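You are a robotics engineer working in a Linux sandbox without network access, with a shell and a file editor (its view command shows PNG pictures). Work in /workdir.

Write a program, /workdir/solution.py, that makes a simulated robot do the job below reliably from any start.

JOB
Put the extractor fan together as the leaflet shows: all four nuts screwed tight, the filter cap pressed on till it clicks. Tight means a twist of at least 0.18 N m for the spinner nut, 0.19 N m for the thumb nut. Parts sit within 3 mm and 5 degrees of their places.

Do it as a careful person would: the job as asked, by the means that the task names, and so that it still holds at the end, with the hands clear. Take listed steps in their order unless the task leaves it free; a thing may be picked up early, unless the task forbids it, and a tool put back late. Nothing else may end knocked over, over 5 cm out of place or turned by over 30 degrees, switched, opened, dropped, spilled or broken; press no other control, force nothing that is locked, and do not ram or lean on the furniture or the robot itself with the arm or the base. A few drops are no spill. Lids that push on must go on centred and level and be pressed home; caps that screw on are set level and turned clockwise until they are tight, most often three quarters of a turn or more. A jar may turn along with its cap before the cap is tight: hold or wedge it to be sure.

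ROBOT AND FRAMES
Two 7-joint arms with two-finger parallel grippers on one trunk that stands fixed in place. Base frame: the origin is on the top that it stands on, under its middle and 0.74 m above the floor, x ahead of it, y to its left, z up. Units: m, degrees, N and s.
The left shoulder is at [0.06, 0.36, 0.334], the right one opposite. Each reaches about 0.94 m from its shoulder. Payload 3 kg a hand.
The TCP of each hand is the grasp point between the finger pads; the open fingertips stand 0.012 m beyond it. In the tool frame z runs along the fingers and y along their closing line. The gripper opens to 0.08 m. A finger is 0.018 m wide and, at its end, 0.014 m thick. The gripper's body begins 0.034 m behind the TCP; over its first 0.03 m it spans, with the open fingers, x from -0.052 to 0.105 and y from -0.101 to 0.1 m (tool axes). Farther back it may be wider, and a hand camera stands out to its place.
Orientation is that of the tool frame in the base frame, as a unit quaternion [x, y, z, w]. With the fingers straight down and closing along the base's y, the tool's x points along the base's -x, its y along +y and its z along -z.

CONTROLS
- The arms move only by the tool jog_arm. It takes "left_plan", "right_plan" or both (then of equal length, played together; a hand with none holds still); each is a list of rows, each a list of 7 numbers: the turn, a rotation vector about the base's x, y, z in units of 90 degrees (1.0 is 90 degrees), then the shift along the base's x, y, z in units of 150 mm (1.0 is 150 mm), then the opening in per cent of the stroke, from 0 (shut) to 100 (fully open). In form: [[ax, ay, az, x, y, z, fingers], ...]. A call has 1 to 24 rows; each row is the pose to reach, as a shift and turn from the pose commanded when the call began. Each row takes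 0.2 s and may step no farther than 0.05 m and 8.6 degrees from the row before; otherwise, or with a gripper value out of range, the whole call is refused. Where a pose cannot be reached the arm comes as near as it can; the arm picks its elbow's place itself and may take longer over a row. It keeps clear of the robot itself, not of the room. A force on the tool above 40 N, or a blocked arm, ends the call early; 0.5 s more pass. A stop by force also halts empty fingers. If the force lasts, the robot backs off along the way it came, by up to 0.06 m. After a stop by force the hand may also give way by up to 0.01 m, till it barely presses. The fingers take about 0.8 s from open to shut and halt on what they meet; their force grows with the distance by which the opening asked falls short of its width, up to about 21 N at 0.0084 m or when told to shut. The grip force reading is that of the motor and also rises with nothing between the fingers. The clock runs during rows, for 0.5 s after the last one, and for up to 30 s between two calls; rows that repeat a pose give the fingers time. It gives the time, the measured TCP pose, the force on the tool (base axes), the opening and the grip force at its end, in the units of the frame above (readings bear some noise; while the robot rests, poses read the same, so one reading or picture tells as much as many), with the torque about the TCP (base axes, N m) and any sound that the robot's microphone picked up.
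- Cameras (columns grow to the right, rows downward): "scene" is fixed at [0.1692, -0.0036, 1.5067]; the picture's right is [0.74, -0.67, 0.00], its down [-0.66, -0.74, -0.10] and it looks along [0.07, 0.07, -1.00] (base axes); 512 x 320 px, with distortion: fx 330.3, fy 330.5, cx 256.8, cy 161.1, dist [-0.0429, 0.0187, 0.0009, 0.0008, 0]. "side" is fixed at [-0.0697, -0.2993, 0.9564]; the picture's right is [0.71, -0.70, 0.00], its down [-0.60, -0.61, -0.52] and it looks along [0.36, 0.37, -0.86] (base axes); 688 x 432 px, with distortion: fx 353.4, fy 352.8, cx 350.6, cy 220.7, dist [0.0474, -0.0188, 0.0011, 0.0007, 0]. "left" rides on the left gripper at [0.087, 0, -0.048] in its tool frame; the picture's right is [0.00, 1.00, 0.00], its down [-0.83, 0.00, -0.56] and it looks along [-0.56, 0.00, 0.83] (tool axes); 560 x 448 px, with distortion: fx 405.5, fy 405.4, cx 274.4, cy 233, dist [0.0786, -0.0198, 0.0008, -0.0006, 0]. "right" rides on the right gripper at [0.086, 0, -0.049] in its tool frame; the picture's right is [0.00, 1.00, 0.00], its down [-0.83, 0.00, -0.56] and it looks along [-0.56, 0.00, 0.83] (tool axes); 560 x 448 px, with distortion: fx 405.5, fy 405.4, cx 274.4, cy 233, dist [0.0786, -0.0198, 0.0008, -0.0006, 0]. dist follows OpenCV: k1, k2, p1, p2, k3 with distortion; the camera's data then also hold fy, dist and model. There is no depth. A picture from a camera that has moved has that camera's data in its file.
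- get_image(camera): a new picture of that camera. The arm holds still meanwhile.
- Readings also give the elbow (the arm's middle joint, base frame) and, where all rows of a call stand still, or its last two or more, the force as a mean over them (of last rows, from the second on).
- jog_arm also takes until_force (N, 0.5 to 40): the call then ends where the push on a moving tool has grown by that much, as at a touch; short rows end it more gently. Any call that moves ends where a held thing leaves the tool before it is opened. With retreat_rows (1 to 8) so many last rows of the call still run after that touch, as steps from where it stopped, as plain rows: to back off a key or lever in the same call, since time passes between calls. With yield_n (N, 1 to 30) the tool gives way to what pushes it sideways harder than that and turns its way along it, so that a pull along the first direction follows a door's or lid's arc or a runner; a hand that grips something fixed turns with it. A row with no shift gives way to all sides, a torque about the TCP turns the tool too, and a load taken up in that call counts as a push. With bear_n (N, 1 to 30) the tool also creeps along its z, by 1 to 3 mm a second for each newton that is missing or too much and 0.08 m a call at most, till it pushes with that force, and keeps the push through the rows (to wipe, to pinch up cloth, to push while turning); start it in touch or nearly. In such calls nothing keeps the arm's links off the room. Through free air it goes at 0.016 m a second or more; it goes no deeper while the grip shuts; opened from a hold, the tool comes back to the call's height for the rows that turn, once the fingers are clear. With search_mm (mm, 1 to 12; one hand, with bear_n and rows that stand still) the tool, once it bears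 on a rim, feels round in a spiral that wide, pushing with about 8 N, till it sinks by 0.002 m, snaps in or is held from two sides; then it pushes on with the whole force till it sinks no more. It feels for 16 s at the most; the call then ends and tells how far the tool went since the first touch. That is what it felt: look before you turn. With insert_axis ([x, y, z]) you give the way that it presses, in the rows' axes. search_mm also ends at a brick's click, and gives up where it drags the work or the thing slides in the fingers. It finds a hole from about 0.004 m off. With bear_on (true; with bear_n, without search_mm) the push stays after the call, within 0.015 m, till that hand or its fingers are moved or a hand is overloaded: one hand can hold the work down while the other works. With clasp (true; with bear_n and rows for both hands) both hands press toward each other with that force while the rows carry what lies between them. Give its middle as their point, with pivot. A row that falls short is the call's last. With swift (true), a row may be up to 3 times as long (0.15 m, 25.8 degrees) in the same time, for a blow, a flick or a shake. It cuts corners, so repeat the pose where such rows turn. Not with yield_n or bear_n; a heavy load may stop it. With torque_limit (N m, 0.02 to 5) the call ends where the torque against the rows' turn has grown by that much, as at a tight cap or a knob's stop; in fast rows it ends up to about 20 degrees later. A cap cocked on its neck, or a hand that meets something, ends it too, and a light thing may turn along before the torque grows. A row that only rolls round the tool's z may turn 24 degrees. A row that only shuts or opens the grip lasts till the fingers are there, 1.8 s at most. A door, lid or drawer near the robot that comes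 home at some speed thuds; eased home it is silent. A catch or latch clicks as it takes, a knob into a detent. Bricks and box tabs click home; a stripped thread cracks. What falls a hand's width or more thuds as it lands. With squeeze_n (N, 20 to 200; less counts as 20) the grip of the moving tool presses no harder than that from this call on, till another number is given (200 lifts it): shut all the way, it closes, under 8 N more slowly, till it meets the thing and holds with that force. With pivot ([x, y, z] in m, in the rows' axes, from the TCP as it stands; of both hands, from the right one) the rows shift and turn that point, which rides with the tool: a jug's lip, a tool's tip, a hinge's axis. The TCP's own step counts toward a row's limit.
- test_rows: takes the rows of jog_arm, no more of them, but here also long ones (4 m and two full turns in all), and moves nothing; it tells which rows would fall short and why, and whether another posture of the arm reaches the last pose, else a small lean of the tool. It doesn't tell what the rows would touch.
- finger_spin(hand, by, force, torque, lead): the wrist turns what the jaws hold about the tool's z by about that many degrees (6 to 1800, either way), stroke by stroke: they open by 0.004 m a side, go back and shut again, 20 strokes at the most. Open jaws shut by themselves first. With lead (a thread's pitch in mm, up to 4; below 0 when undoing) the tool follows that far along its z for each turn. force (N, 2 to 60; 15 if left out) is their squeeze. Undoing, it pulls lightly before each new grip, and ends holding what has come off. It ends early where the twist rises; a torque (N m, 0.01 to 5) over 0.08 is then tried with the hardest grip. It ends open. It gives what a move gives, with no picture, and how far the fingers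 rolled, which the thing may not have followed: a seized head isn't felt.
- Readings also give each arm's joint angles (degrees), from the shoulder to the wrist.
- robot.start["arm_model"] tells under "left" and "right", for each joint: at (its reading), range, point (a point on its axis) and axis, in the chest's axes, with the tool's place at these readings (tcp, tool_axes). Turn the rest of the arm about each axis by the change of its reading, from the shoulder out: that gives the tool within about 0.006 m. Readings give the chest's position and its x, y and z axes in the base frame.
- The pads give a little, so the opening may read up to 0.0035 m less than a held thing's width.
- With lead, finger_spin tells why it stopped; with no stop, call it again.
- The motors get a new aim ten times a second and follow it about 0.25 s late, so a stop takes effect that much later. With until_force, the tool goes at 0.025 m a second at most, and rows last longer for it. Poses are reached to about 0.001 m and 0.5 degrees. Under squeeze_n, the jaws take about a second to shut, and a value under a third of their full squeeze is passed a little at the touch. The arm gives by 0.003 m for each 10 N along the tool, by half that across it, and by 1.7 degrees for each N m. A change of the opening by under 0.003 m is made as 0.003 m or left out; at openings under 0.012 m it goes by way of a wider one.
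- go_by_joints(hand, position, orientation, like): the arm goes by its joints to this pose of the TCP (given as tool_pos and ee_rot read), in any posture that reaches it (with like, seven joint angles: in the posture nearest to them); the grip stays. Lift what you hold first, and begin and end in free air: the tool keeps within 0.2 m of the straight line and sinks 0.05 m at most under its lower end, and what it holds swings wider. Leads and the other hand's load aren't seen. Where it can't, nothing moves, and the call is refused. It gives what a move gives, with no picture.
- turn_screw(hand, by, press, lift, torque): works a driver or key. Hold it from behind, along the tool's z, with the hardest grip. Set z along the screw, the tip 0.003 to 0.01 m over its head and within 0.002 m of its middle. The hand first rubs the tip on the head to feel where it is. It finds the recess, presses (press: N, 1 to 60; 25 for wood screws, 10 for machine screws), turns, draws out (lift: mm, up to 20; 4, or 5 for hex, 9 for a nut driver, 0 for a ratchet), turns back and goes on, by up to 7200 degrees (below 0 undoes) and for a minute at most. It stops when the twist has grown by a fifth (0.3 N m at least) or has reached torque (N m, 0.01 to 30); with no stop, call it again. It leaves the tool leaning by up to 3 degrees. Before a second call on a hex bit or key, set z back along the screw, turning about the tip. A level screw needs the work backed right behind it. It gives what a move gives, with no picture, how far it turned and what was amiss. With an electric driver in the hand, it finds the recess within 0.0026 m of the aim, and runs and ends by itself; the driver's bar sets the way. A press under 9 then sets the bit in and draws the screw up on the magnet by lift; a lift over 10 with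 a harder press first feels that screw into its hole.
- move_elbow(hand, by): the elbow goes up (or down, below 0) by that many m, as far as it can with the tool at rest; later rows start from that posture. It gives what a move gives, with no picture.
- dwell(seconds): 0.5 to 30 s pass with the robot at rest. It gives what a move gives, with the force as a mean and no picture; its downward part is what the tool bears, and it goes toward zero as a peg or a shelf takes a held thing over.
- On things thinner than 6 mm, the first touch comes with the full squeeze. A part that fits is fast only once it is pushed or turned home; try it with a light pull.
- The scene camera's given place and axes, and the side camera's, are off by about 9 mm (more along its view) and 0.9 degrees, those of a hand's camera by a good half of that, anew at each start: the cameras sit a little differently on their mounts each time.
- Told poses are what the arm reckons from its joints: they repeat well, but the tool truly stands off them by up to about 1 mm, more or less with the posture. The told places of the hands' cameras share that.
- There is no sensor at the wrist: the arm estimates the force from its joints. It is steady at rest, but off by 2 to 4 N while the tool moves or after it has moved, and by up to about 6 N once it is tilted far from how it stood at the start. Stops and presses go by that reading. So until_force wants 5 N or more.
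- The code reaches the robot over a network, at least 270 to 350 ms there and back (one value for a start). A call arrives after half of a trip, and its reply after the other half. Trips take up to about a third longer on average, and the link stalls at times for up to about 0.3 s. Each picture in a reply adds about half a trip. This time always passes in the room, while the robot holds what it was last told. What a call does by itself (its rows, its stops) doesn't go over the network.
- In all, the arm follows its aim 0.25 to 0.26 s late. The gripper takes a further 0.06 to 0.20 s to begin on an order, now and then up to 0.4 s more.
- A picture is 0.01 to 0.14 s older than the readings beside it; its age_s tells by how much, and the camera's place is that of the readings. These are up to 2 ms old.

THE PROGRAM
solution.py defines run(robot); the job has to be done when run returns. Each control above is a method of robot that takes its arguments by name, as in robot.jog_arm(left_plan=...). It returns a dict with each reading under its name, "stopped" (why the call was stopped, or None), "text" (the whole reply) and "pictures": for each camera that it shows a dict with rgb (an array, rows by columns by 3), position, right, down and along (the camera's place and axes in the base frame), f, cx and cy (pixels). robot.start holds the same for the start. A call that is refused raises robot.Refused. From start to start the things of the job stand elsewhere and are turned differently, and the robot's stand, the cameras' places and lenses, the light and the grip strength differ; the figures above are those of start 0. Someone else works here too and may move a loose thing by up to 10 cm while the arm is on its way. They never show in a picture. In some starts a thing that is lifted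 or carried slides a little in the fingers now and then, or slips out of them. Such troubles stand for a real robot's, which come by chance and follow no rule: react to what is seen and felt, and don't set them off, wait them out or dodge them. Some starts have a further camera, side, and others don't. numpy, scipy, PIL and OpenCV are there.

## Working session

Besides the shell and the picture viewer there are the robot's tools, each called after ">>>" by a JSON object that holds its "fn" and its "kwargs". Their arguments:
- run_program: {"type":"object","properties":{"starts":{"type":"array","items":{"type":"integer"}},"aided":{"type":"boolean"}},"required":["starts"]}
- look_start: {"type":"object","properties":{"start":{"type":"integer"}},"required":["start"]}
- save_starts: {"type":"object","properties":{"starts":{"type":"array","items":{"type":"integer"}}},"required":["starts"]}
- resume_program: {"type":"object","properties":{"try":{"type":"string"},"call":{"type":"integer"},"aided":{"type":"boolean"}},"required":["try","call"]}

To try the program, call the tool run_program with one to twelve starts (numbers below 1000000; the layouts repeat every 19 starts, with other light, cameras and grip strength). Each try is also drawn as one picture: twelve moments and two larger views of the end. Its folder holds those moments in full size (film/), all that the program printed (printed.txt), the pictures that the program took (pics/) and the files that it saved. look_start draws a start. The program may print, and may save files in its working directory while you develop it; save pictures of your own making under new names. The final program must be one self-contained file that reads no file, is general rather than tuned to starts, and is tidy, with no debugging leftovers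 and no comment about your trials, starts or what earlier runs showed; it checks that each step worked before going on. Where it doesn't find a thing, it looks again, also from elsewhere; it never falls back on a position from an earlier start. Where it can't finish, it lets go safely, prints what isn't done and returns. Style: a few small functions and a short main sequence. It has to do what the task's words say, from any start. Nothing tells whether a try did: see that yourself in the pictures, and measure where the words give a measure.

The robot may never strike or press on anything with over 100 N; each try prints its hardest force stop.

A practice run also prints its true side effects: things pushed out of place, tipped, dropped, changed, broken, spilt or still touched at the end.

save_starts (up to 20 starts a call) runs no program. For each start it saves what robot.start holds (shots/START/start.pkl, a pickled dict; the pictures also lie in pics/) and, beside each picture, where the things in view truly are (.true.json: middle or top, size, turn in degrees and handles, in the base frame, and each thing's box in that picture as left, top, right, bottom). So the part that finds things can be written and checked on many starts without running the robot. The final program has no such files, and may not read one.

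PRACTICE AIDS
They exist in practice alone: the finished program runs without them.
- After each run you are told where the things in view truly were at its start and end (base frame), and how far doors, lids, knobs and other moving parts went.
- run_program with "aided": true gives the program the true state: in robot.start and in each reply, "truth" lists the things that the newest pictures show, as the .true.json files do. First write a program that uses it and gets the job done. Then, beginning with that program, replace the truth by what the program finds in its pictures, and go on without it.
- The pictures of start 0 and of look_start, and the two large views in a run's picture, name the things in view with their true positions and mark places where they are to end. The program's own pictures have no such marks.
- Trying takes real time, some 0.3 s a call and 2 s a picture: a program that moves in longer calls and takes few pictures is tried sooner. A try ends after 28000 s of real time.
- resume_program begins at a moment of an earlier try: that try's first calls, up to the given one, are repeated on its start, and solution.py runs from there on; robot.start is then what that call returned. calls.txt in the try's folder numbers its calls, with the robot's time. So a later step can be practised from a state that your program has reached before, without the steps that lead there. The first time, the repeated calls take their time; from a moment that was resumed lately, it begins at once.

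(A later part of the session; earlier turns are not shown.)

```bash
cd /workdir; cat dev/meas.py; cat dev/kin.py; cat dev/mont.py; cat dev/pr.sh; ls runs/012_start0 runs/012_start0/pics
```

```text
import numpy as np, cv2, json
from scipy.spatial.transform import Rotation as R
from scipy.optimize import least_squares
from scipy.ndimage import map_coordinates
np.set_printoptions(precision=4,suppress=True,linewidth=160)
class V:
    def __init__(s,f):
        s.bgr=cv2.imread(f+'.png'); j=json.load(open(f+'.json')); s.j=j
        s.p0=np.array(j['position']); s.R0=R.from_matrix(np.array([j['right'],j['down'],j['along']]).T).as_matrix()
        s.im=cv2.GaussianBlur(s.bgr.astype(np.float32),(0,0),0.6); s.set(np.zeros(6))
    def set(s,c):
        s.p=s.p0+s.R0@c[:3]; s.R=s.R0@R.from_rotvec(c[3:]).as_matrix()
    def proj(s,P):
        X=(P-s.p)@s.R; x,y=X[:,0]/X[:,2],X[:,1]/X[:,2]; k1,k2,p1,p2,_=s.j['dist']; r=x*x+y*y; g=1+k1*r+k2*r*r
        return np.c_[(x*g+2*p1*x*y+p2*(r+2*x*x))*s.j['f']+s.j['cx'],(y*g+p1*(r+2*y*y)+2*p2*x*y)*s.j['fy']+s.j['cy']]
    def edges(s,P,T,rng):
        u=s.proj(P); t=s.proj(P+T*1e-4)-u; t/=np.linalg.norm(t,axis=1)[:,None]; n=np.c_[t[:,1],-t[:,0]]
        d=np.arange(-rng-1,rng+1.01,0.5)
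        pr=0
        for k in (-1,0,1):
            g=u[:,None]+d[None,:,None]*n[:,None]+k*t[:,None]
            pr=pr+cv2.remap(s.im,g[...,0].astype(np.float32),g[...,1].astype(np.float32),cv2.INTER_LINEAR,borderMode=cv2.BORDER_REPLICATE)/3
        G=np.linalg.norm(pr[:,2:]-pr[:,:-2],axis=2); d=d[1:-1]
        pk=(G[:,1:-1]>=G[:,:-2])&(G[:,1:-1]>G[:,2:])
        sc=np.sqrt(G[:,1:-1])*pk*np.exp(-0.5*(d[1:-1]/(0.7*rng))**2); i=sc.argmax(1)+1; a=np.arange(len(P))
        y0,y1,y2=G[a,i-1],G[a,i],G[a,i+1]; off=d[i]+0.25*(y0-y2)/np.minimum(y0-2*y1+y2,-1e-6)
        ok=(sc.max(1)>0)&(y1>5)&(u[:,0]>3)&(u[:,0]<556)&(u[:,1]>3)&(u[:,1]<444)
        return u+off[:,None]*n,n,ok
def circ(v,c,z,r,n=60,part=None):
    a0=np.arctan2(v.p0[1]-c[1],v.p0[0]-c[0])
    a=a0+(np.linspace(0,2*np.pi,n,endpoint=False) if part is None else np.radians(np.linspace(*part,n)))
    return np.c_[c[0]+r*np.cos(a),c[1]+r*np.sin(a),z+0*a],np.c_[-np.sin(a),np.cos(a),0*a]
def sil(v,c,z0,z1,r,n=8):
    d=v.p[:2]-c[:2]; a0=np.arctan2(d[1],d[0]); b=np.arccos(min(1,r/np.linalg.norm(d)))
    a=np.repeat([a0-b,a0+b],n); z=np.tile(np.linspace(z0,z1,n),2)
    return np.c_[c[0]+r*np.cos(a),c[1]+r*np.sin(a),z],np.c_[0*a,0*a,1+0*a]
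def cat(l): return np.vstack([x[0] for x in l]),np.vstack([x[1] for x in l])
CAL=['c0','c1','c2','c3','c4','c5']
def fit(views,model,par,free,ranges=(8,5,3,2,1.5,1.5)):
    def get(x):
        q=dict(par); q.update(zip(free,x))
        for v in views: v.set(np.array([q[k] for k in CAL]))
        return q
    x=np.array([par[k] for k in free])
    for rng in ranges:
        q=get(x); E=[v.edges(*model(v,q),rng) for v in views]; x0=x.copy()
        def res(x):
            q=get(x)
            return np.concatenate([((v.proj(model(v,q)[0])-e)*n).sum(1)[ok] for v,(e,n,ok) in zip(views,E)]+[(x-x0)*30])
        r=least_squares(res,x,loss='cauchy',f_scale=rng/4,x_scale=1e-3,max_nfev=20); x=r.x
    print('median res',np.median(np.abs(r.fun)),len(r.fun)); par.update(get(x)); print({k:round(float(par[k]),5) for k in free})
def draw(v,P,crop=None,s=2):
    im=cv2.resize(v.bgr,None,fx=s,fy=s,interpolation=cv2.INTER_CUBIC)
    for u in v.proj(P): cv2.circle(im,tuple(int(k) for k in np.round(((u+0.5)*s-0.5)*16)),16,(0,0,255),-1,cv2.LINE_AA,4)
    return im if crop is None else im[crop[1]*s:crop[3]*s,crop[0]*s:crop[2]*s]
def tri(vs,us):
    r=least_squares(lambda P:np.concatenate([v.proj(P[None])[0]-u for v,u in zip(vs,us)]),[0.3,0.3,0.03]); return r.x,r.fun
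import numpy as np
from scipy.spatial.transform import Rotation as R
np.set_printoptions(precision=4,suppress=True,linewidth=160)
def rot(axis, a):
    a = np.asarray(a, float); c, s = np.cos(a), np.sin(a)
    m = np.zeros(a.shape + (3, 3)); i, j = (axis + 1) % 3, (axis + 2) % 3
    m[..., axis, axis] = 1; m[..., i, i] = c; m[..., j, j] = c; m[..., i, j] = -s; m[..., j, i] = s
    return m
UP=np.array([0.0825,0,0.316]); FORE=np.array([-0.0825,0,0.384]); HAND=np.array([-0.088,0,0.207])
LO=np.radians([-164,-99,-164,6,-164,-33,-209]); HI=np.radians([164,99,164,174,164,179,119])
SH={'left':np.array([0.06,0.36,0.334]),'right':np.array([0.06,-0.36,0.334])}
SG={'left':np.array([-1,1,-1,1,-1,1,-1]),'right':np.ones(7)}
def down(yaw):
    "yaw: direction (deg) from the TCP in which the camera lies"
    return rot(2,np.radians(yaw))@np.diag([1.,-1,-1])
def fk(side,q):
    q=np.radians(q)*SG[side]
    R2=rot(2,q[...,0])@rot(1,q[...,1]);R3=R2@rot(2,q[...,2]); R4=R3@rot(1,q[...,3]); R5=R4@rot(2,q[...,4]);R6=R5@rot(1,q[...,5])
    E=SH[side]+R3@UP; W=E+R4@FORE
    return E,W,W+R6@HAND,R6@rot(2,q[...,6]),R3,R5,R6
def ik(side,p,Rm,step=3):
    q7=np.radians(np.arange(-209,119.1,step))*SG[side][6]
    R6=Rm@rot(2,-q7); v=p-R6@HAND-SH[side]
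    a,b=np.linalg.norm(UP),np.linalg.norm(FORE)
    c=((v**2).sum(1)-a*a-b*b)/(2*a*b)
    with np.errstate(invalid='ignore'):
        q4=np.arccos(c)+np.arctan2(UP[0],UP[2])-np.arctan2(FORE[0],FORE[2])
        v4=rot(1,-q4)@UP+FORE; v6=np.einsum('nji,nj->ni',R6,v)
        s5=np.arcsin(-v6[:,1]/v4[:,0])
    out=[]
    for q5 in (s5,np.pi-s5):
        q6=np.arctan2(np.cos(q5)*v4[:,0],v4[:,2])-np.arctan2(v6[:,0],v6[:,2])
        R3=R6@rot(1,-q6)@rot(2,-q5)@rot(1,-q4)
        for s in (1,-1):
            q1=np.arctan2(s*R3[:,1,2],s*R3[:,0,2]); q2=s*np.arccos(np.clip(R3[:,2,2],-1,1)); q3=np.arctan2(s*R3[:,2,1],-s*R3[:,2,0])
            q=np.stack([q1,q2,q3,q4,q5,q6],1); q=(q+np.pi)%(2*np.pi)-np.pi
            out.append(np.c_[q,q7]*SG[side])
    q=np.vstack(out); q=q[((q>=LO)&(q<=HI)).all(1)]
    return np.degrees(q)
if __name__=='__main__':
    for q,side in (([-11.0, -11.5, 0.2, 134.4, 0.1, 57.1, -10.9],'left'),([22.0, 18.9, 4.5, 98.3, -1.7, 62.9, 27.1],'right'),([-40.6, -87.8, 65.7, 173.8, 65.8, 90.3, -35.1],'left')):
        E,W,p,Rm=fk(side,np.array(q))[:4]; print(E,p,Rm.ravel()); Q=ik(side,p,Rm); print(len(Q),Q[np.argmin(np.abs(Q-q).sum(1))], np.abs(fk(side,Q)[2]-p).max())
    for z in (0.02,0.1,0.2):
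      for r in (0.15,0.18,0.2,0.22,0.25,0.28,0.3,0.35,0.45,0.7,0.75,0.78,0.8):
        best=None
        for yaw in range(0,360,30):
            Q=ik('right',np.array([0.06+r,-0.36,z]),down(yaw),2)
            if len(Q):
                m=np.minimum(Q-np.degrees(LO),np.degrees(HI)-Q).min(1); i=m.argmax()
                if best is None or m[i]>best[0]: best=(m[i].round(1),yaw,Q[i].round(),fk('right',Q[i])[0]-[0.06,-0.36,0],fk('right',Q[i])[1]-[0.06,-0.36,0])
        print(z,r,*(best or ['-']))
import sys,cv2,numpy as np,glob,os
def mont(files,out,cols=3,scale=1.0,crop=None):
    ims=[]
    for f in files:
        im=cv2.imread(f) if isinstance(f,str) else f
        if crop: im=im[crop[1]:crop[3],crop[0]:crop[2]]
        im=cv2.resize(im,None,fx=scale,fy=scale,interpolation=cv2.INTER_CUBIC if scale>1 else cv2.INTER_AREA)
        if isinstance(f,str): cv2.putText(im,os.path.basename(f)[:-4],(3,14),0,0.5,(0,255,255),1)
        ims.append(im)
    h=max(i.shape[0] for i in ims); w=max(i.shape[1] for i in ims)
    ims=[cv2.copyMakeBorder(i,0,h-i.shape[0],0,w-i.shape[1],0) for i in ims]
    while len(ims)%cols: ims.append(np.zeros_like(ims[0]))
    cv2.imwrite(out,np.vstack([np.hstack(ims[i:i+cols]) for i in range(0,len(ims),cols)]))
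if __name__=='__main__':
    mont(sys.argv[4:],sys.argv[1],int(sys.argv[2]),float(sys.argv[3]))
#!/bin/bash
d=${1:-$(ls -d runs/* | tail -1)}; echo $d; sed -e 's/; the commanded pose[^F]*//' $d/printed.txt | cut -c1-${2:-260}
runs/012_start0:
calls.txt
film
film.png
pics
printed.txt
solution.py

runs/012_start0/pics:
000_left.json
000_left.png
000_right.json
000_right.png
000_scene.json
000_scene.png
000_side.json
000_side.png
005_right.json
005_right.png
007_left.json
007_left.png
010_left.json
010_left.png
012_left.json
012_left.png
015_right.json
015_right.png
017_right.json
017_right.png
```

```bash
cd /workdir; python3 dev/mont.py tmp/m.png 3 1 runs/012_start0/pics/0{05,07,10,12,15,17}*.png; python3 dev/mont.py tmp/m2.png 3 1 runs/012_start7/pics/0{05,07,10,12,15,17}*.png; cat runs/012_start0/pics/005_right.json; cat shots/0/pics/000_scene.true.json | head -c 1500
```

```text
{"position": [0.4082, -0.2856, 0.5086], "right": [-0.2067, 0.9784, 0.0031], "down": [0.9783, 0.2067, 0.0082], "along": [0.0074, 0.0048, -1.0], "f": 405.5, "cx": 274.4, "cy": 233.0, "fy": 405.4, "dist": [0.0786, -0.0198, 0.0008, -0.0006, 0], "model": "radial", "age_s": 0.028}{"time_s": 0.0, "things": [{"name": "fan housing", "centre": [0.276, 0.308, 0.042], "size": [0.196, 0.196, 0.083], "yaw": -93.0, "tilt": 0, "foot_top_z": [0.0, 0.083], "box": [204, 103, 247, 147]}, {"name": "impeller", "centre": [0.172, 0.104, 0.013], "size": [0.138, 0.142, 0.026], "yaw": -100.0, "tilt": 0, "foot_top_z": [0.0, 0.026], "box": [223, 157, 253, 188]}, {"name": "rubber sleeve", "centre": [0.422, 0.13, 0.01], "size": [0.018, 0.018, 0.02], "yaw": -8.0, "tilt": 0, "foot_top_z": [0.0, 0.02]}, {"name": "rubber sleeve", "centre": [0.463, 0.149, 0.01], "size": [0.018, 0.018, 0.02], "yaw": -143.0, "tilt": 0, "foot_top_z":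 [0.0, 0.02]}, {"name": "rubber sleeve", "centre": [0.422, 0.716, 0.01], "size": [0.018, 0.018, 0.02], "yaw": -76.0, "tilt": 0, "foot_top_z": [0.0, 0.02]}, {"name": "fan grille", "centre": [0.184, 0.523, 0.015], "size": [0.173, 0.178, 0.03], "yaw": 4.0, "tilt": 0, "foot_top_z": [0.0, 0.03], "box": [165, 90, 203, 127]}, {"name": "grease filter", "centre": [0.131, -0.15, 0.009], "size": [0.138, 0.138, 0.017], "yaw": 94.0, "tilt": 0, "foot_top_z": [0.0, 0.017], "box": [253, 205, 283, 236]}, {"name": "spinner nut", "centre": [0.467, 0.342, 0.01], "size": [0.028, 0.028, 0.02], "yaw": -79.0, "tilt": 0, "foot_top_z": [0.0, 0.02], "box": [248, 90, 254, 97]}, {"name": "thumb nut", "centre": [0.433, 0.25, 0.008], "size": [0.026, 0.026, 0.016], "yaw": -68.0, "tilt": 0, "foot_top_z": [0.0, 0.016], "box": [256, 109, 262, 115]}, {"name": "thumb nut", "centre": [0.391, 
```

View /workdir/tmp/m.png

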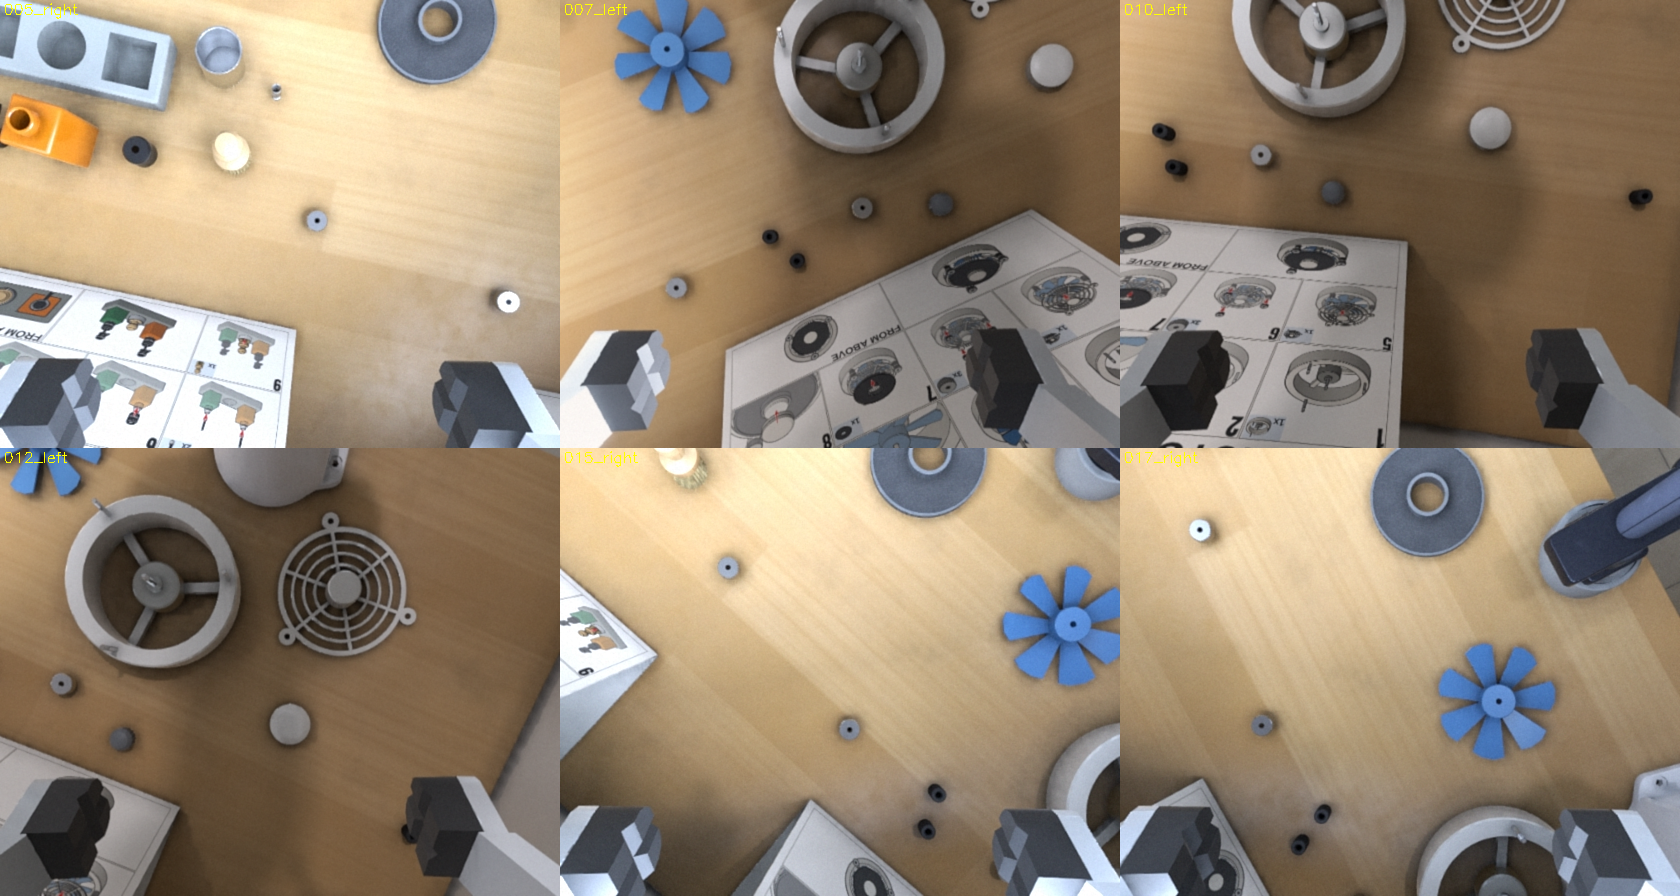

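View /workdir/tmp/m2.png

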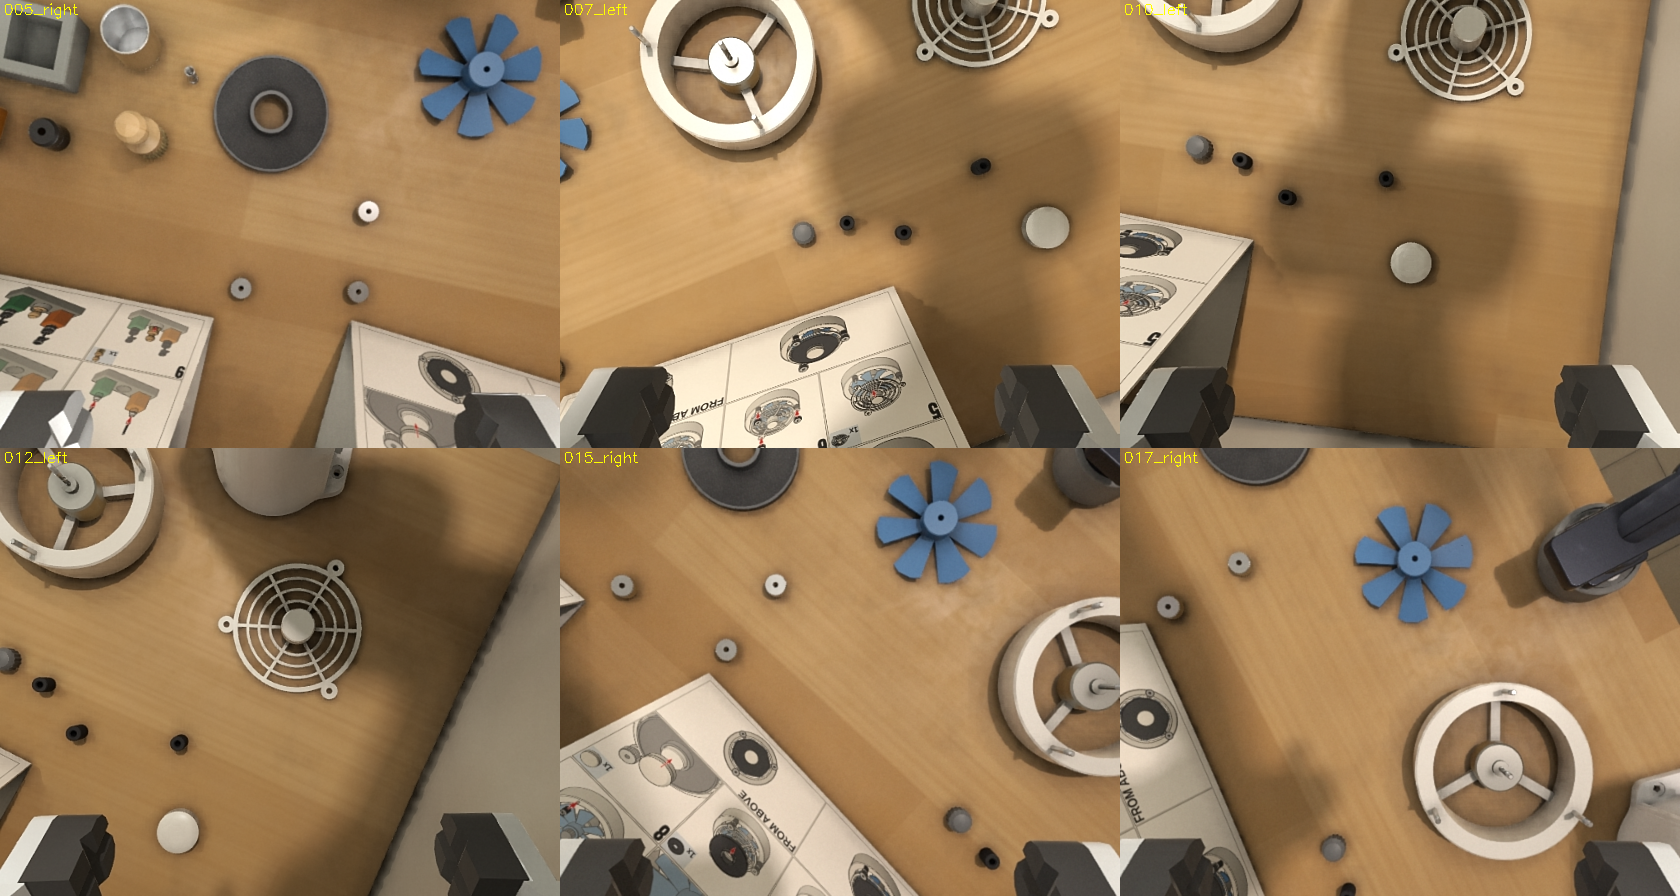

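```bash
cd /workdir; python3 dev/mont.py tmp/m.png 6 0.55 runs/012_start{2,3,8,11}/pics/0{05,07,10,12,15,17}*.png; cat > dev/lay.py <<'E'
import json,glob,cv2,numpy as np
def things(s):
    out={}
    for f in glob.glob(f'shots/{s}/pics/*.true.json'):
        for t in json.load(open(f))['things']:
            out[(t['name'],tuple(t['centre']))]=t
    return list(out.values())
if __name__=='__main__':
  ims=[]
  for s in [0]+list(range(2,19)):
    S=330; im=np.full((int(0.85*S),int(1.7*S),3),255,np.uint8)
    P=lambda x,y:(int((0.9-y)*S),int((0.75-x)*S))
    for b in (0.36,-0.36): cv2.circle(im,P(0.06,b),int(0.08*S),(120,120,120),-1); cv2.circle(im,P(0.06,b),int(0.3*S),(200,200,200),1); cv2.circle(im,P(0.06,b),int(0.76*S),(200,200,200),1)
    cv2.circle(im,P(0,0),int(.05*S),(90,90,90),-1)
    for t in things(s):
        c={'fan housing':(0,0,0),'impeller':(255,0,0),'rubber sleeve':(0,0,0),'fan grille':(0,160,0),'grease filter':(100,100,100),'spinner nut':(200,0,200),'thumb nut':(0,0,255),'filter cap':(0,180,220)}.get(t['name'])
        if c: cv2.circle(im,P(*t['centre'][:2]),max(2,int(min(t['size'][:2])/2*S)),c,2)
        else:
            a=np.radians(t['yaw']); R=np.array([[np.cos(a),-np.sin(a)],[np.sin(a),np.cos(a)]])
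            q=np.array([[1,1],[1,-1],[-1,-1],[-1,1]])*np.array(t['size'][:2])/2@R.T+t['centre'][:2]
            cv2.polylines(im,[np.array([P(*k) for k in q])],True,(180,140,60),1)
    cv2.putText(im,str(s),(5,20),0,0.7,(0,0,0),2); cv2.rectangle(im,(0,0),(im.shape[1]-1,im.shape[0]-1),0); ims.append(im)
  cv2.imwrite('tmp/lay.png',np.vstack([np.hstack(ims[i:i+3]) for i in range(0,18,3)]))
  print(sorted({t['name'] for t in things(0)}))
  for t in things(0): print(t)
E
python3 dev/lay.py | cut -c1-200
```

```text
['fan grille', 'fan housing', 'filter cap', 'grease filter', 'impeller', 'leaflet', 'rubber sleeve', 'spinner nut', 'thumb nut']
{'name': 'fan housing', 'centre': [0.276, 0.308, 0.042], 'size': [0.196, 0.196, 0.083], 'yaw': -93.0, 'tilt': 0, 'foot_top_z': [0.0, 0.083]}
{'name': 'impeller', 'centre': [0.172, 0.104, 0.013], 'size': [0.138, 0.142, 0.026], 'yaw': -100.0, 'tilt': 0, 'foot_top_z': [0.0, 0.026]}
{'name': 'rubber sleeve', 'centre': [0.422, 0.13, 0.01], 'size': [0.018, 0.018, 0.02], 'yaw': -8.0, 'tilt': 0, 'foot_top_z': [0.0, 0.02]}
{'name': 'rubber sleeve', 'centre': [0.463, 0.149, 0.01], 'size': [0.018, 0.018, 0.02], 'yaw': -143.0, 'tilt': 0, 'foot_top_z': [0.0, 0.02]}
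{'name': 'rubber sleeve', 'centre': [0.422, 0.716, 0.01], 'size': [0.018, 0.018, 0.02], 'yaw': -76.0, 'tilt': 0, 'foot_top_z': [0.0, 0.02]}
{'name': 'fan grille', 'centre': [0.184, 0.523, 0.015], 'size': [0.173, 0.178, 0.03], 'yaw': 4.0, 'tilt': 0, 'foot_top_z': [0.0, 0.03]}
{'name': 'grease filter', 'centre': [0.131, -0.15, 0.009], 'size': [0.138, 0.138, 0.017], 'yaw': 94.0, 'tilt': 0, 'foot_top_z': [0.0, 0.017]}
{'name': 'spinner nut', 'centre': [0.467, 0.342, 0.01], 'size': [0.028, 0.028, 0.02], 'yaw': -79.0, 'tilt': 0, 'foot_top_z': [0.0, 0.02], 'box': [110, -4, 149, 12]}
{'name': 'thumb nut', 'centre': [0.433, 0.25, 0.008], 'size': [0.026, 0.026, 0.016], 'yaw': -68.0, 'tilt': 0, 'foot_top_z': [0.0, 0.016]}
{'name': 'thumb nut', 'centre': [0.391, -0.239, 0.008], 'size': [0.026, 0.026, 0.016], 'yaw': 111.0, 'tilt': 0, 'foot_top_z': [0.0, 0.016]}
{'name': 'thumb nut', 'centre': [0.437, 0.0, 0.008], 'size': [0.026, 0.026, 0.016], 'yaw': -39.0, 'tilt': 0, 'foot_top_z': [0.0, 0.016]}
{'name': 'filter cap', 'centre': [0.362, 0.525, 0.009], 'size': [0.05, 0.05, 0.017], 'yaw': 105.0, 'tilt': 0, 'foot_top_z': [0.0, 0.017]}
{'name': 'leaflet', 'centre': [0.62, 0.237, 0.133], 'size': [0.42, 0.193, 0.265], 'yaw': -88.0, 'tilt': 0, 'foot_top_z': [0.0, 0.265], 'box': [-30, 53, 274, 475]}
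{'name': 'leaflet', 'centre': [0.624, -0.445, 0.133], 'size': [0.42, 0.193, 0.265], 'yaw': -90.0, 'tilt': 0, 'foot_top_z': [0.0, 0.265]}[ WARN:0@0.073] global loadsave.cpp:275 findDecoder imread_('runs/012_start3/pics/005*.png'): can't open/read file: check file path/integrity
Traceback (most recent call last):
  File "/workdir/dev/mont.py", line 15, in <module>
    mont(sys.argv[4:],sys.argv[1],int(sys.argv[2]),float(sys.argv[3]))
    ~~~~^^^^^^^^^^^^^^^^^^^^^^^^^^^^^^^^^^^^^^^^^^^^^^^^^^^^^^^^^^^^^^
  File "/workdir/dev/mont.py", line 7, in mont
    im=cv2.resize(im,None,fx=scale,fy=scale,interpolation=cv2.INTER_CUBIC if scale>1 else cv2.INTER_AREA)
cv2.error: OpenCV(4.12.0) /io/opencv/modules/imgproc/src/resize.cpp:4208: error: (-215:Assertion failed) !ssize.empty() in function 'resize'
```

View /workdir/tmp/m.png

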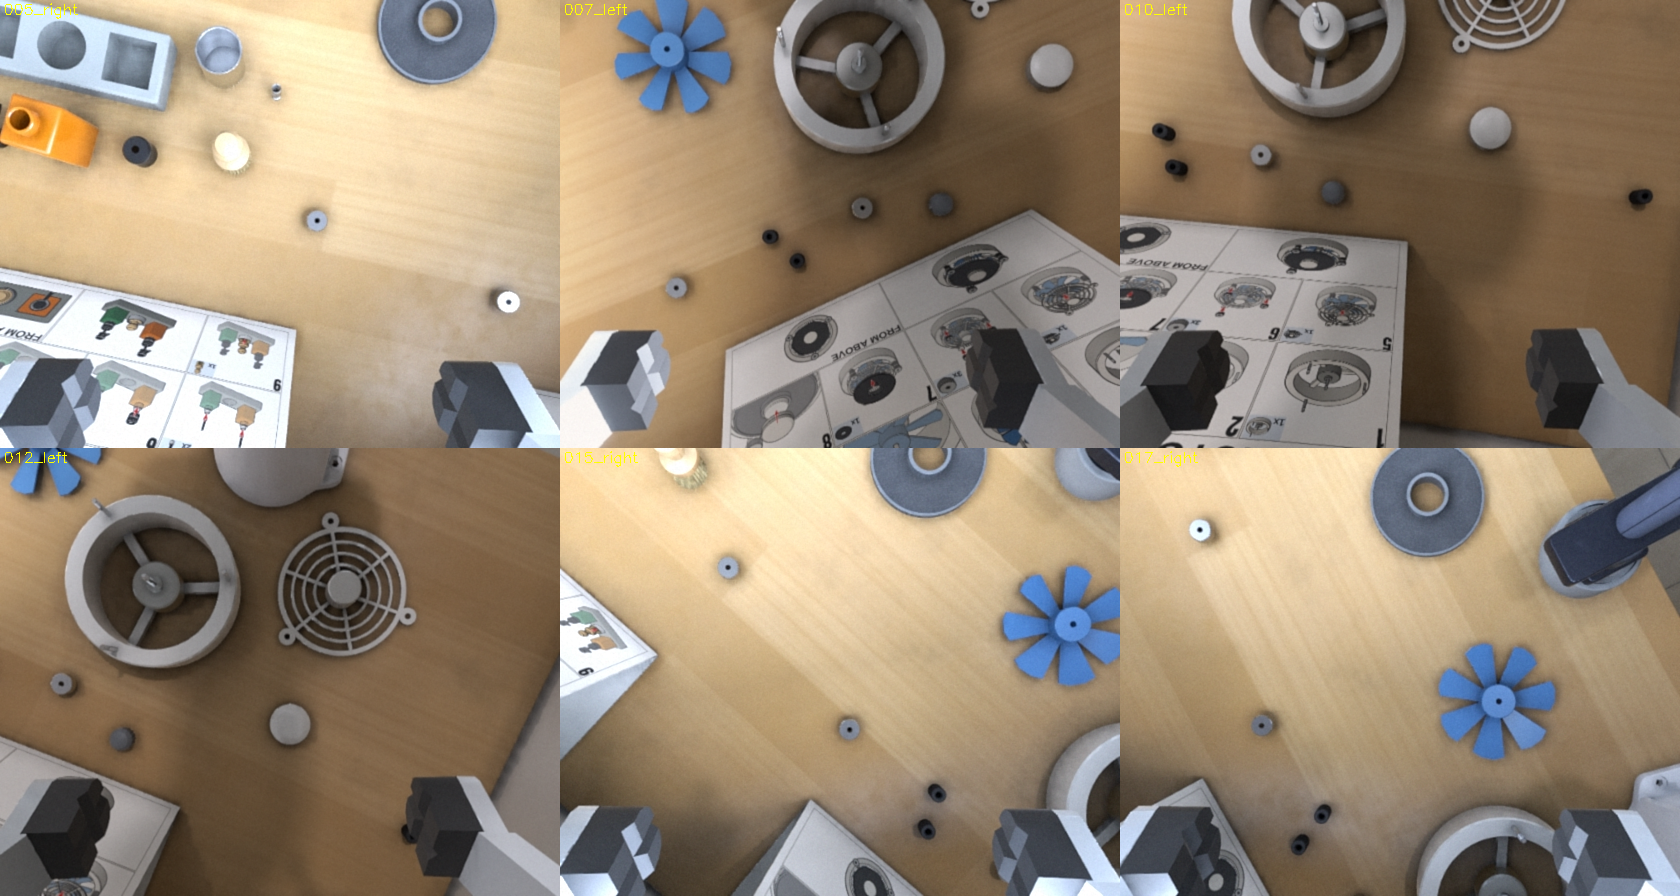

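View /workdir/tmp/lay.png

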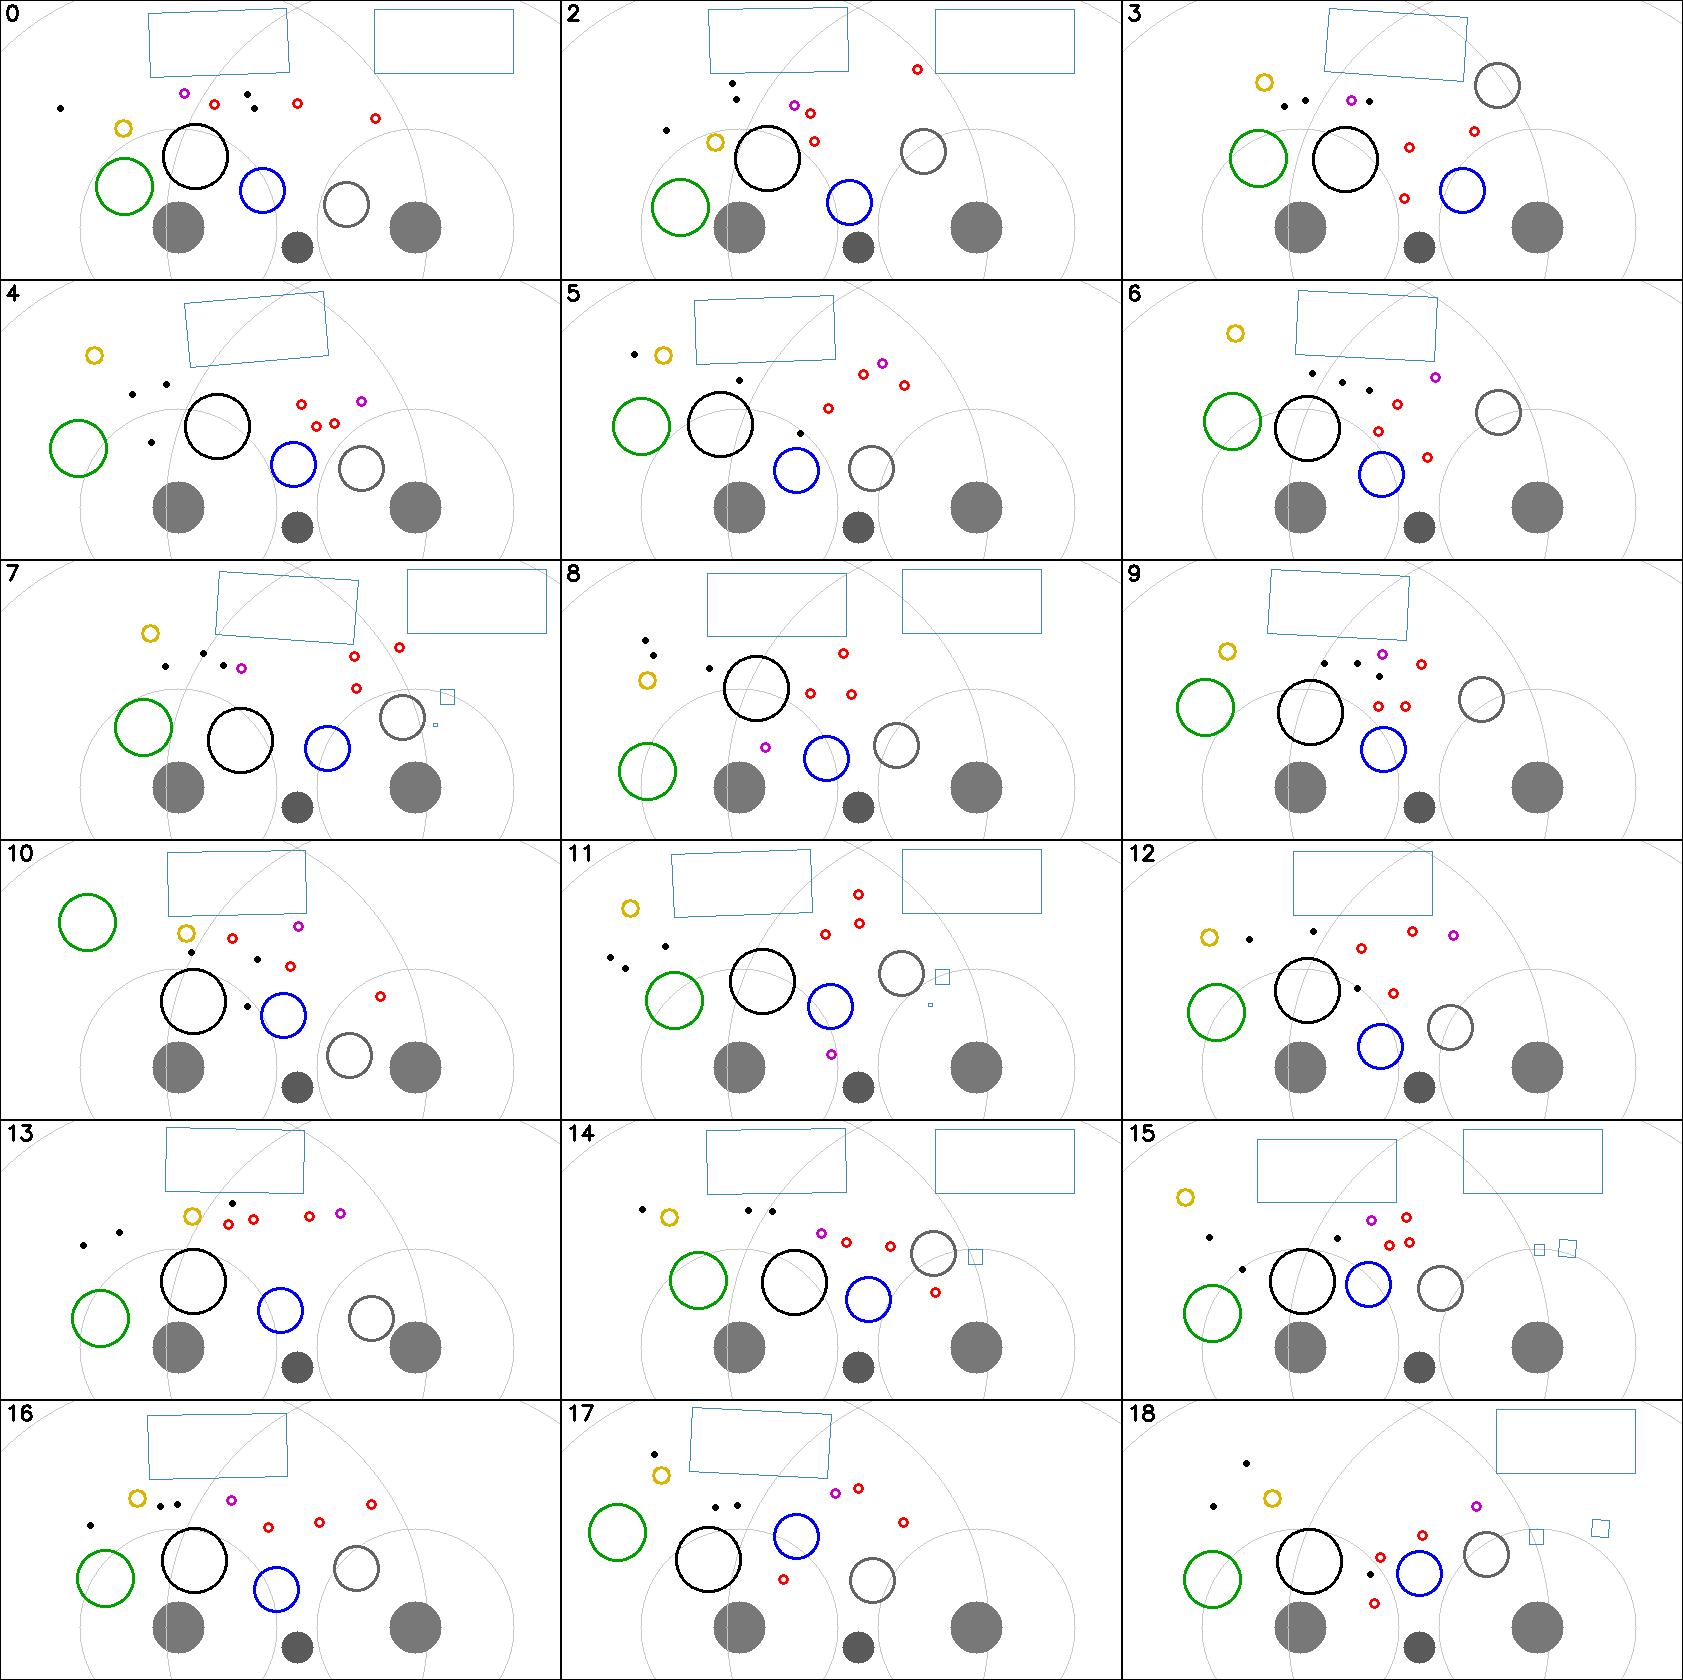

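```bash
cd /workdir; cat dev/e6.py; echo ------; cat dev/e7.py; echo -----; tail -12 runs/011_start0/calls.txt | cut -c1-160; tail -8 runs/011_start0/printed.txt | cut -c1-300; ls runs/012_start3/pics
```

```text
def run(robot):
    L=Arm(robot,'left'); A=Arm(robot,'right')
    H=np.array([0.3032,-0.017]); a0=-101+90
    S=[H+0.088*np.array([np.cos(a),np.sin(a)]) for a in np.radians(a0+120*np.arange(3))]
    A.go([0.42,-0.4,0.35],0,0)
    L.grip(0.035); p=(0.422,0.716)
    L.go([0.42,0.62,0.2],45,0); L.go([*p,0.1],45); L.go([*p,0.018]); L.grip(0); L.go([*p,0.15])
    L.go([*S[2],0.15],0); L.go([*S[2],0.11]); L.go([*S[2],0.066],until_force=8)
    if L.p[2]>0.07: L.still(bear_n=5,search_mm=3)
    L.grip(0.06); L.go([*S[2],0.2]); truth(robot,'rubber sleeve','left')
    g=np.array([0.184,0.523])-0.0095*np.array([np.cos(np.radians(94)),np.sin(np.radians(94))])
    L.go([0.38,0.5,0.2],0,20); L.go([*g,0.14],0,35); L.pic(); L.go([*g,0.023]); L.pic(); L.grip(0); L.go([*g,0.14]); t=truth(robot,'fan grille','left')[0]
    az0=L.cyl(L.cp,L.cR)[1]; az1=L.cyl(np.array([*H,0]),L.cR)[1]
    roll=((-101-t['yaw'])-(az1-az0)+60)%120-60
    L.go([0.38,0.45,0.16]); L.go([*H,0.15],roll); L.go([*H,0.115]); truth(robot,'fan grille','left')
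    L.go([*H,0.086],until_force=6); truth(robot,'fan grille','left')
------
def run(robot):
    L=Arm(robot,'left'); A=Arm(robot,'right')
    H=np.array([0.3032,-0.017]); a0=-101+90
    S=[H+0.088*np.array([np.cos(a),np.sin(a)]) for a in np.radians(a0+120*np.arange(3))]
    L.grip(0.06); L.go([*H,0.18]); L.go([0.38,0.5,0.22],0,0)
    p=(0.391,-0.239); A.grip(0.04)
    A.go([*p,0.2],70); A.go([*p,0.016]); A.grip(0); A.go([*p,0.14]); A.go([*S[0],0.13],190); A.go([*S[0],0.105]); truth(robot,'thumb nut')
    A.go([*S[0],0.088],until_force=5); truth(robot,'thumb nut')
    for i in range(8):
        A.roll(-95,dz=-0.0008,**({'torque_limit':0.4} if i%2 else {}))
        if i%3==1: truth(robot,'thumb nut')
        A.roll(190,pre=0.036,post=0,**({'swift':True} if i==2 else {}))
    truth(robot,'thumb nut')
    for k in range(2):
      for i in range(1,10):
        A.roll(190-30*i,dz=-0.0001,step=10); 
        if i%2: truth(robot,'thumb nut')
      A.roll(190,pre=0.036,post=0)
-----
172 463.9 s jog_arm
173 464.2 s get_image
174 465.8 s jog_arm
175 467.2 s jog_arm
176 467.5 s get_image
177 469.1 s jog_arm
178 470.6 s jog_arm
179 470.9 s get_image
180 472.7 s jog_arm
181 474.1 s jog_arm
182 474.4 s get_image
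183 479.4 s jog_arm
truth thumb nut [([0.433, 0.25, 0.008], -68.0, 0), ([0.39, -0.035, 0.079], -129.0, 0), ([0.437, 0.0, 0.008], -39.0, 0)] [([0.304, -0.016, 0.042], -102.0)]
r roll10 t 469.1 p [ 0.3905 -0.0341  0.0852] err [ 0.8 -0.2  0.6] [ 0.1 -0.1  0.2] q [107.  28. -56. 141.  49.  31. -45.] F [1.6, -1.8, -0.2] M [-0.38, -0.11, 0.31] w 0.0256 21.2 
r roll-20 t 470.6 p [ 0.3903 -0.0348  0.0847] err [ 0.6 -0.9  0.2] [ 0.  -0.1  0.1] q [111.  32. -60. 140.  54.  35. -18.] F [3.4, -1.4, -0.5] M [-0.11, 0.01, 0.12] w 0.0256 21.4 
truth thumb nut [([0.433, 0.25, 0.008], -68.0, 0), ([0.39, -0.035, 0.079], -129.0, 0), ([0.437, 0.0, 0.008], -39.0, 0)] [([0.304, -0.016, 0.042], -102.0)]
r roll-50 t 472.7 p [ 0.39   -0.035   0.0845] err [ 0.3 -1.1  0.1] [-0.  -0.2  0.2] q [115.  36. -63. 140.  59.  38.   9.] F [0.5, -4.1, 0.7] M [-0.18, 0.03, 0.21] w 0.0256 21.0 
r roll-80 t 474.1 p [ 0.3894 -0.0345  0.0844] err [-0.3 -0.6  0.1] [0.1 0.1 0.3] q [118.  41. -66. 139.  63.  42.  37.] F [-0.6, -4.5, 1.2] M [0.12, 0.16, 0.26] w 0.0256 20.6 
truth thumb nut [([0.433, 0.25, 0.008], -68.0, 0), ([0.39, -0.035, 0.079], -129.0, 0), ([0.437, 0.0, 0.008], -39.0, 0)] [([0.304, -0.016, 0.042], -102.0)]
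r roll190 t 479.4 p [ 0.39   -0.0343  0.0843] err [ 0.3 -0.4  0. ] [0.  0.  0.3] q [  73.   16.  -25.  144.   18.   23. -204.] F [3.5, -1.0, 1.0] M [-0.17, 0.09, 0.01] w 0.0253 21.6 
000_left.json
000_left.png
000_right.json
000_right.png
000_scene.json
000_scene.png
000_side.json
000_side.png
004_right.json
004_right.png
007_left.json
007_left.png
009_left.json
009_left.png
012_left.json
012_left.png
015_right.json
015_right.png
017_right.json
017_right.png
```

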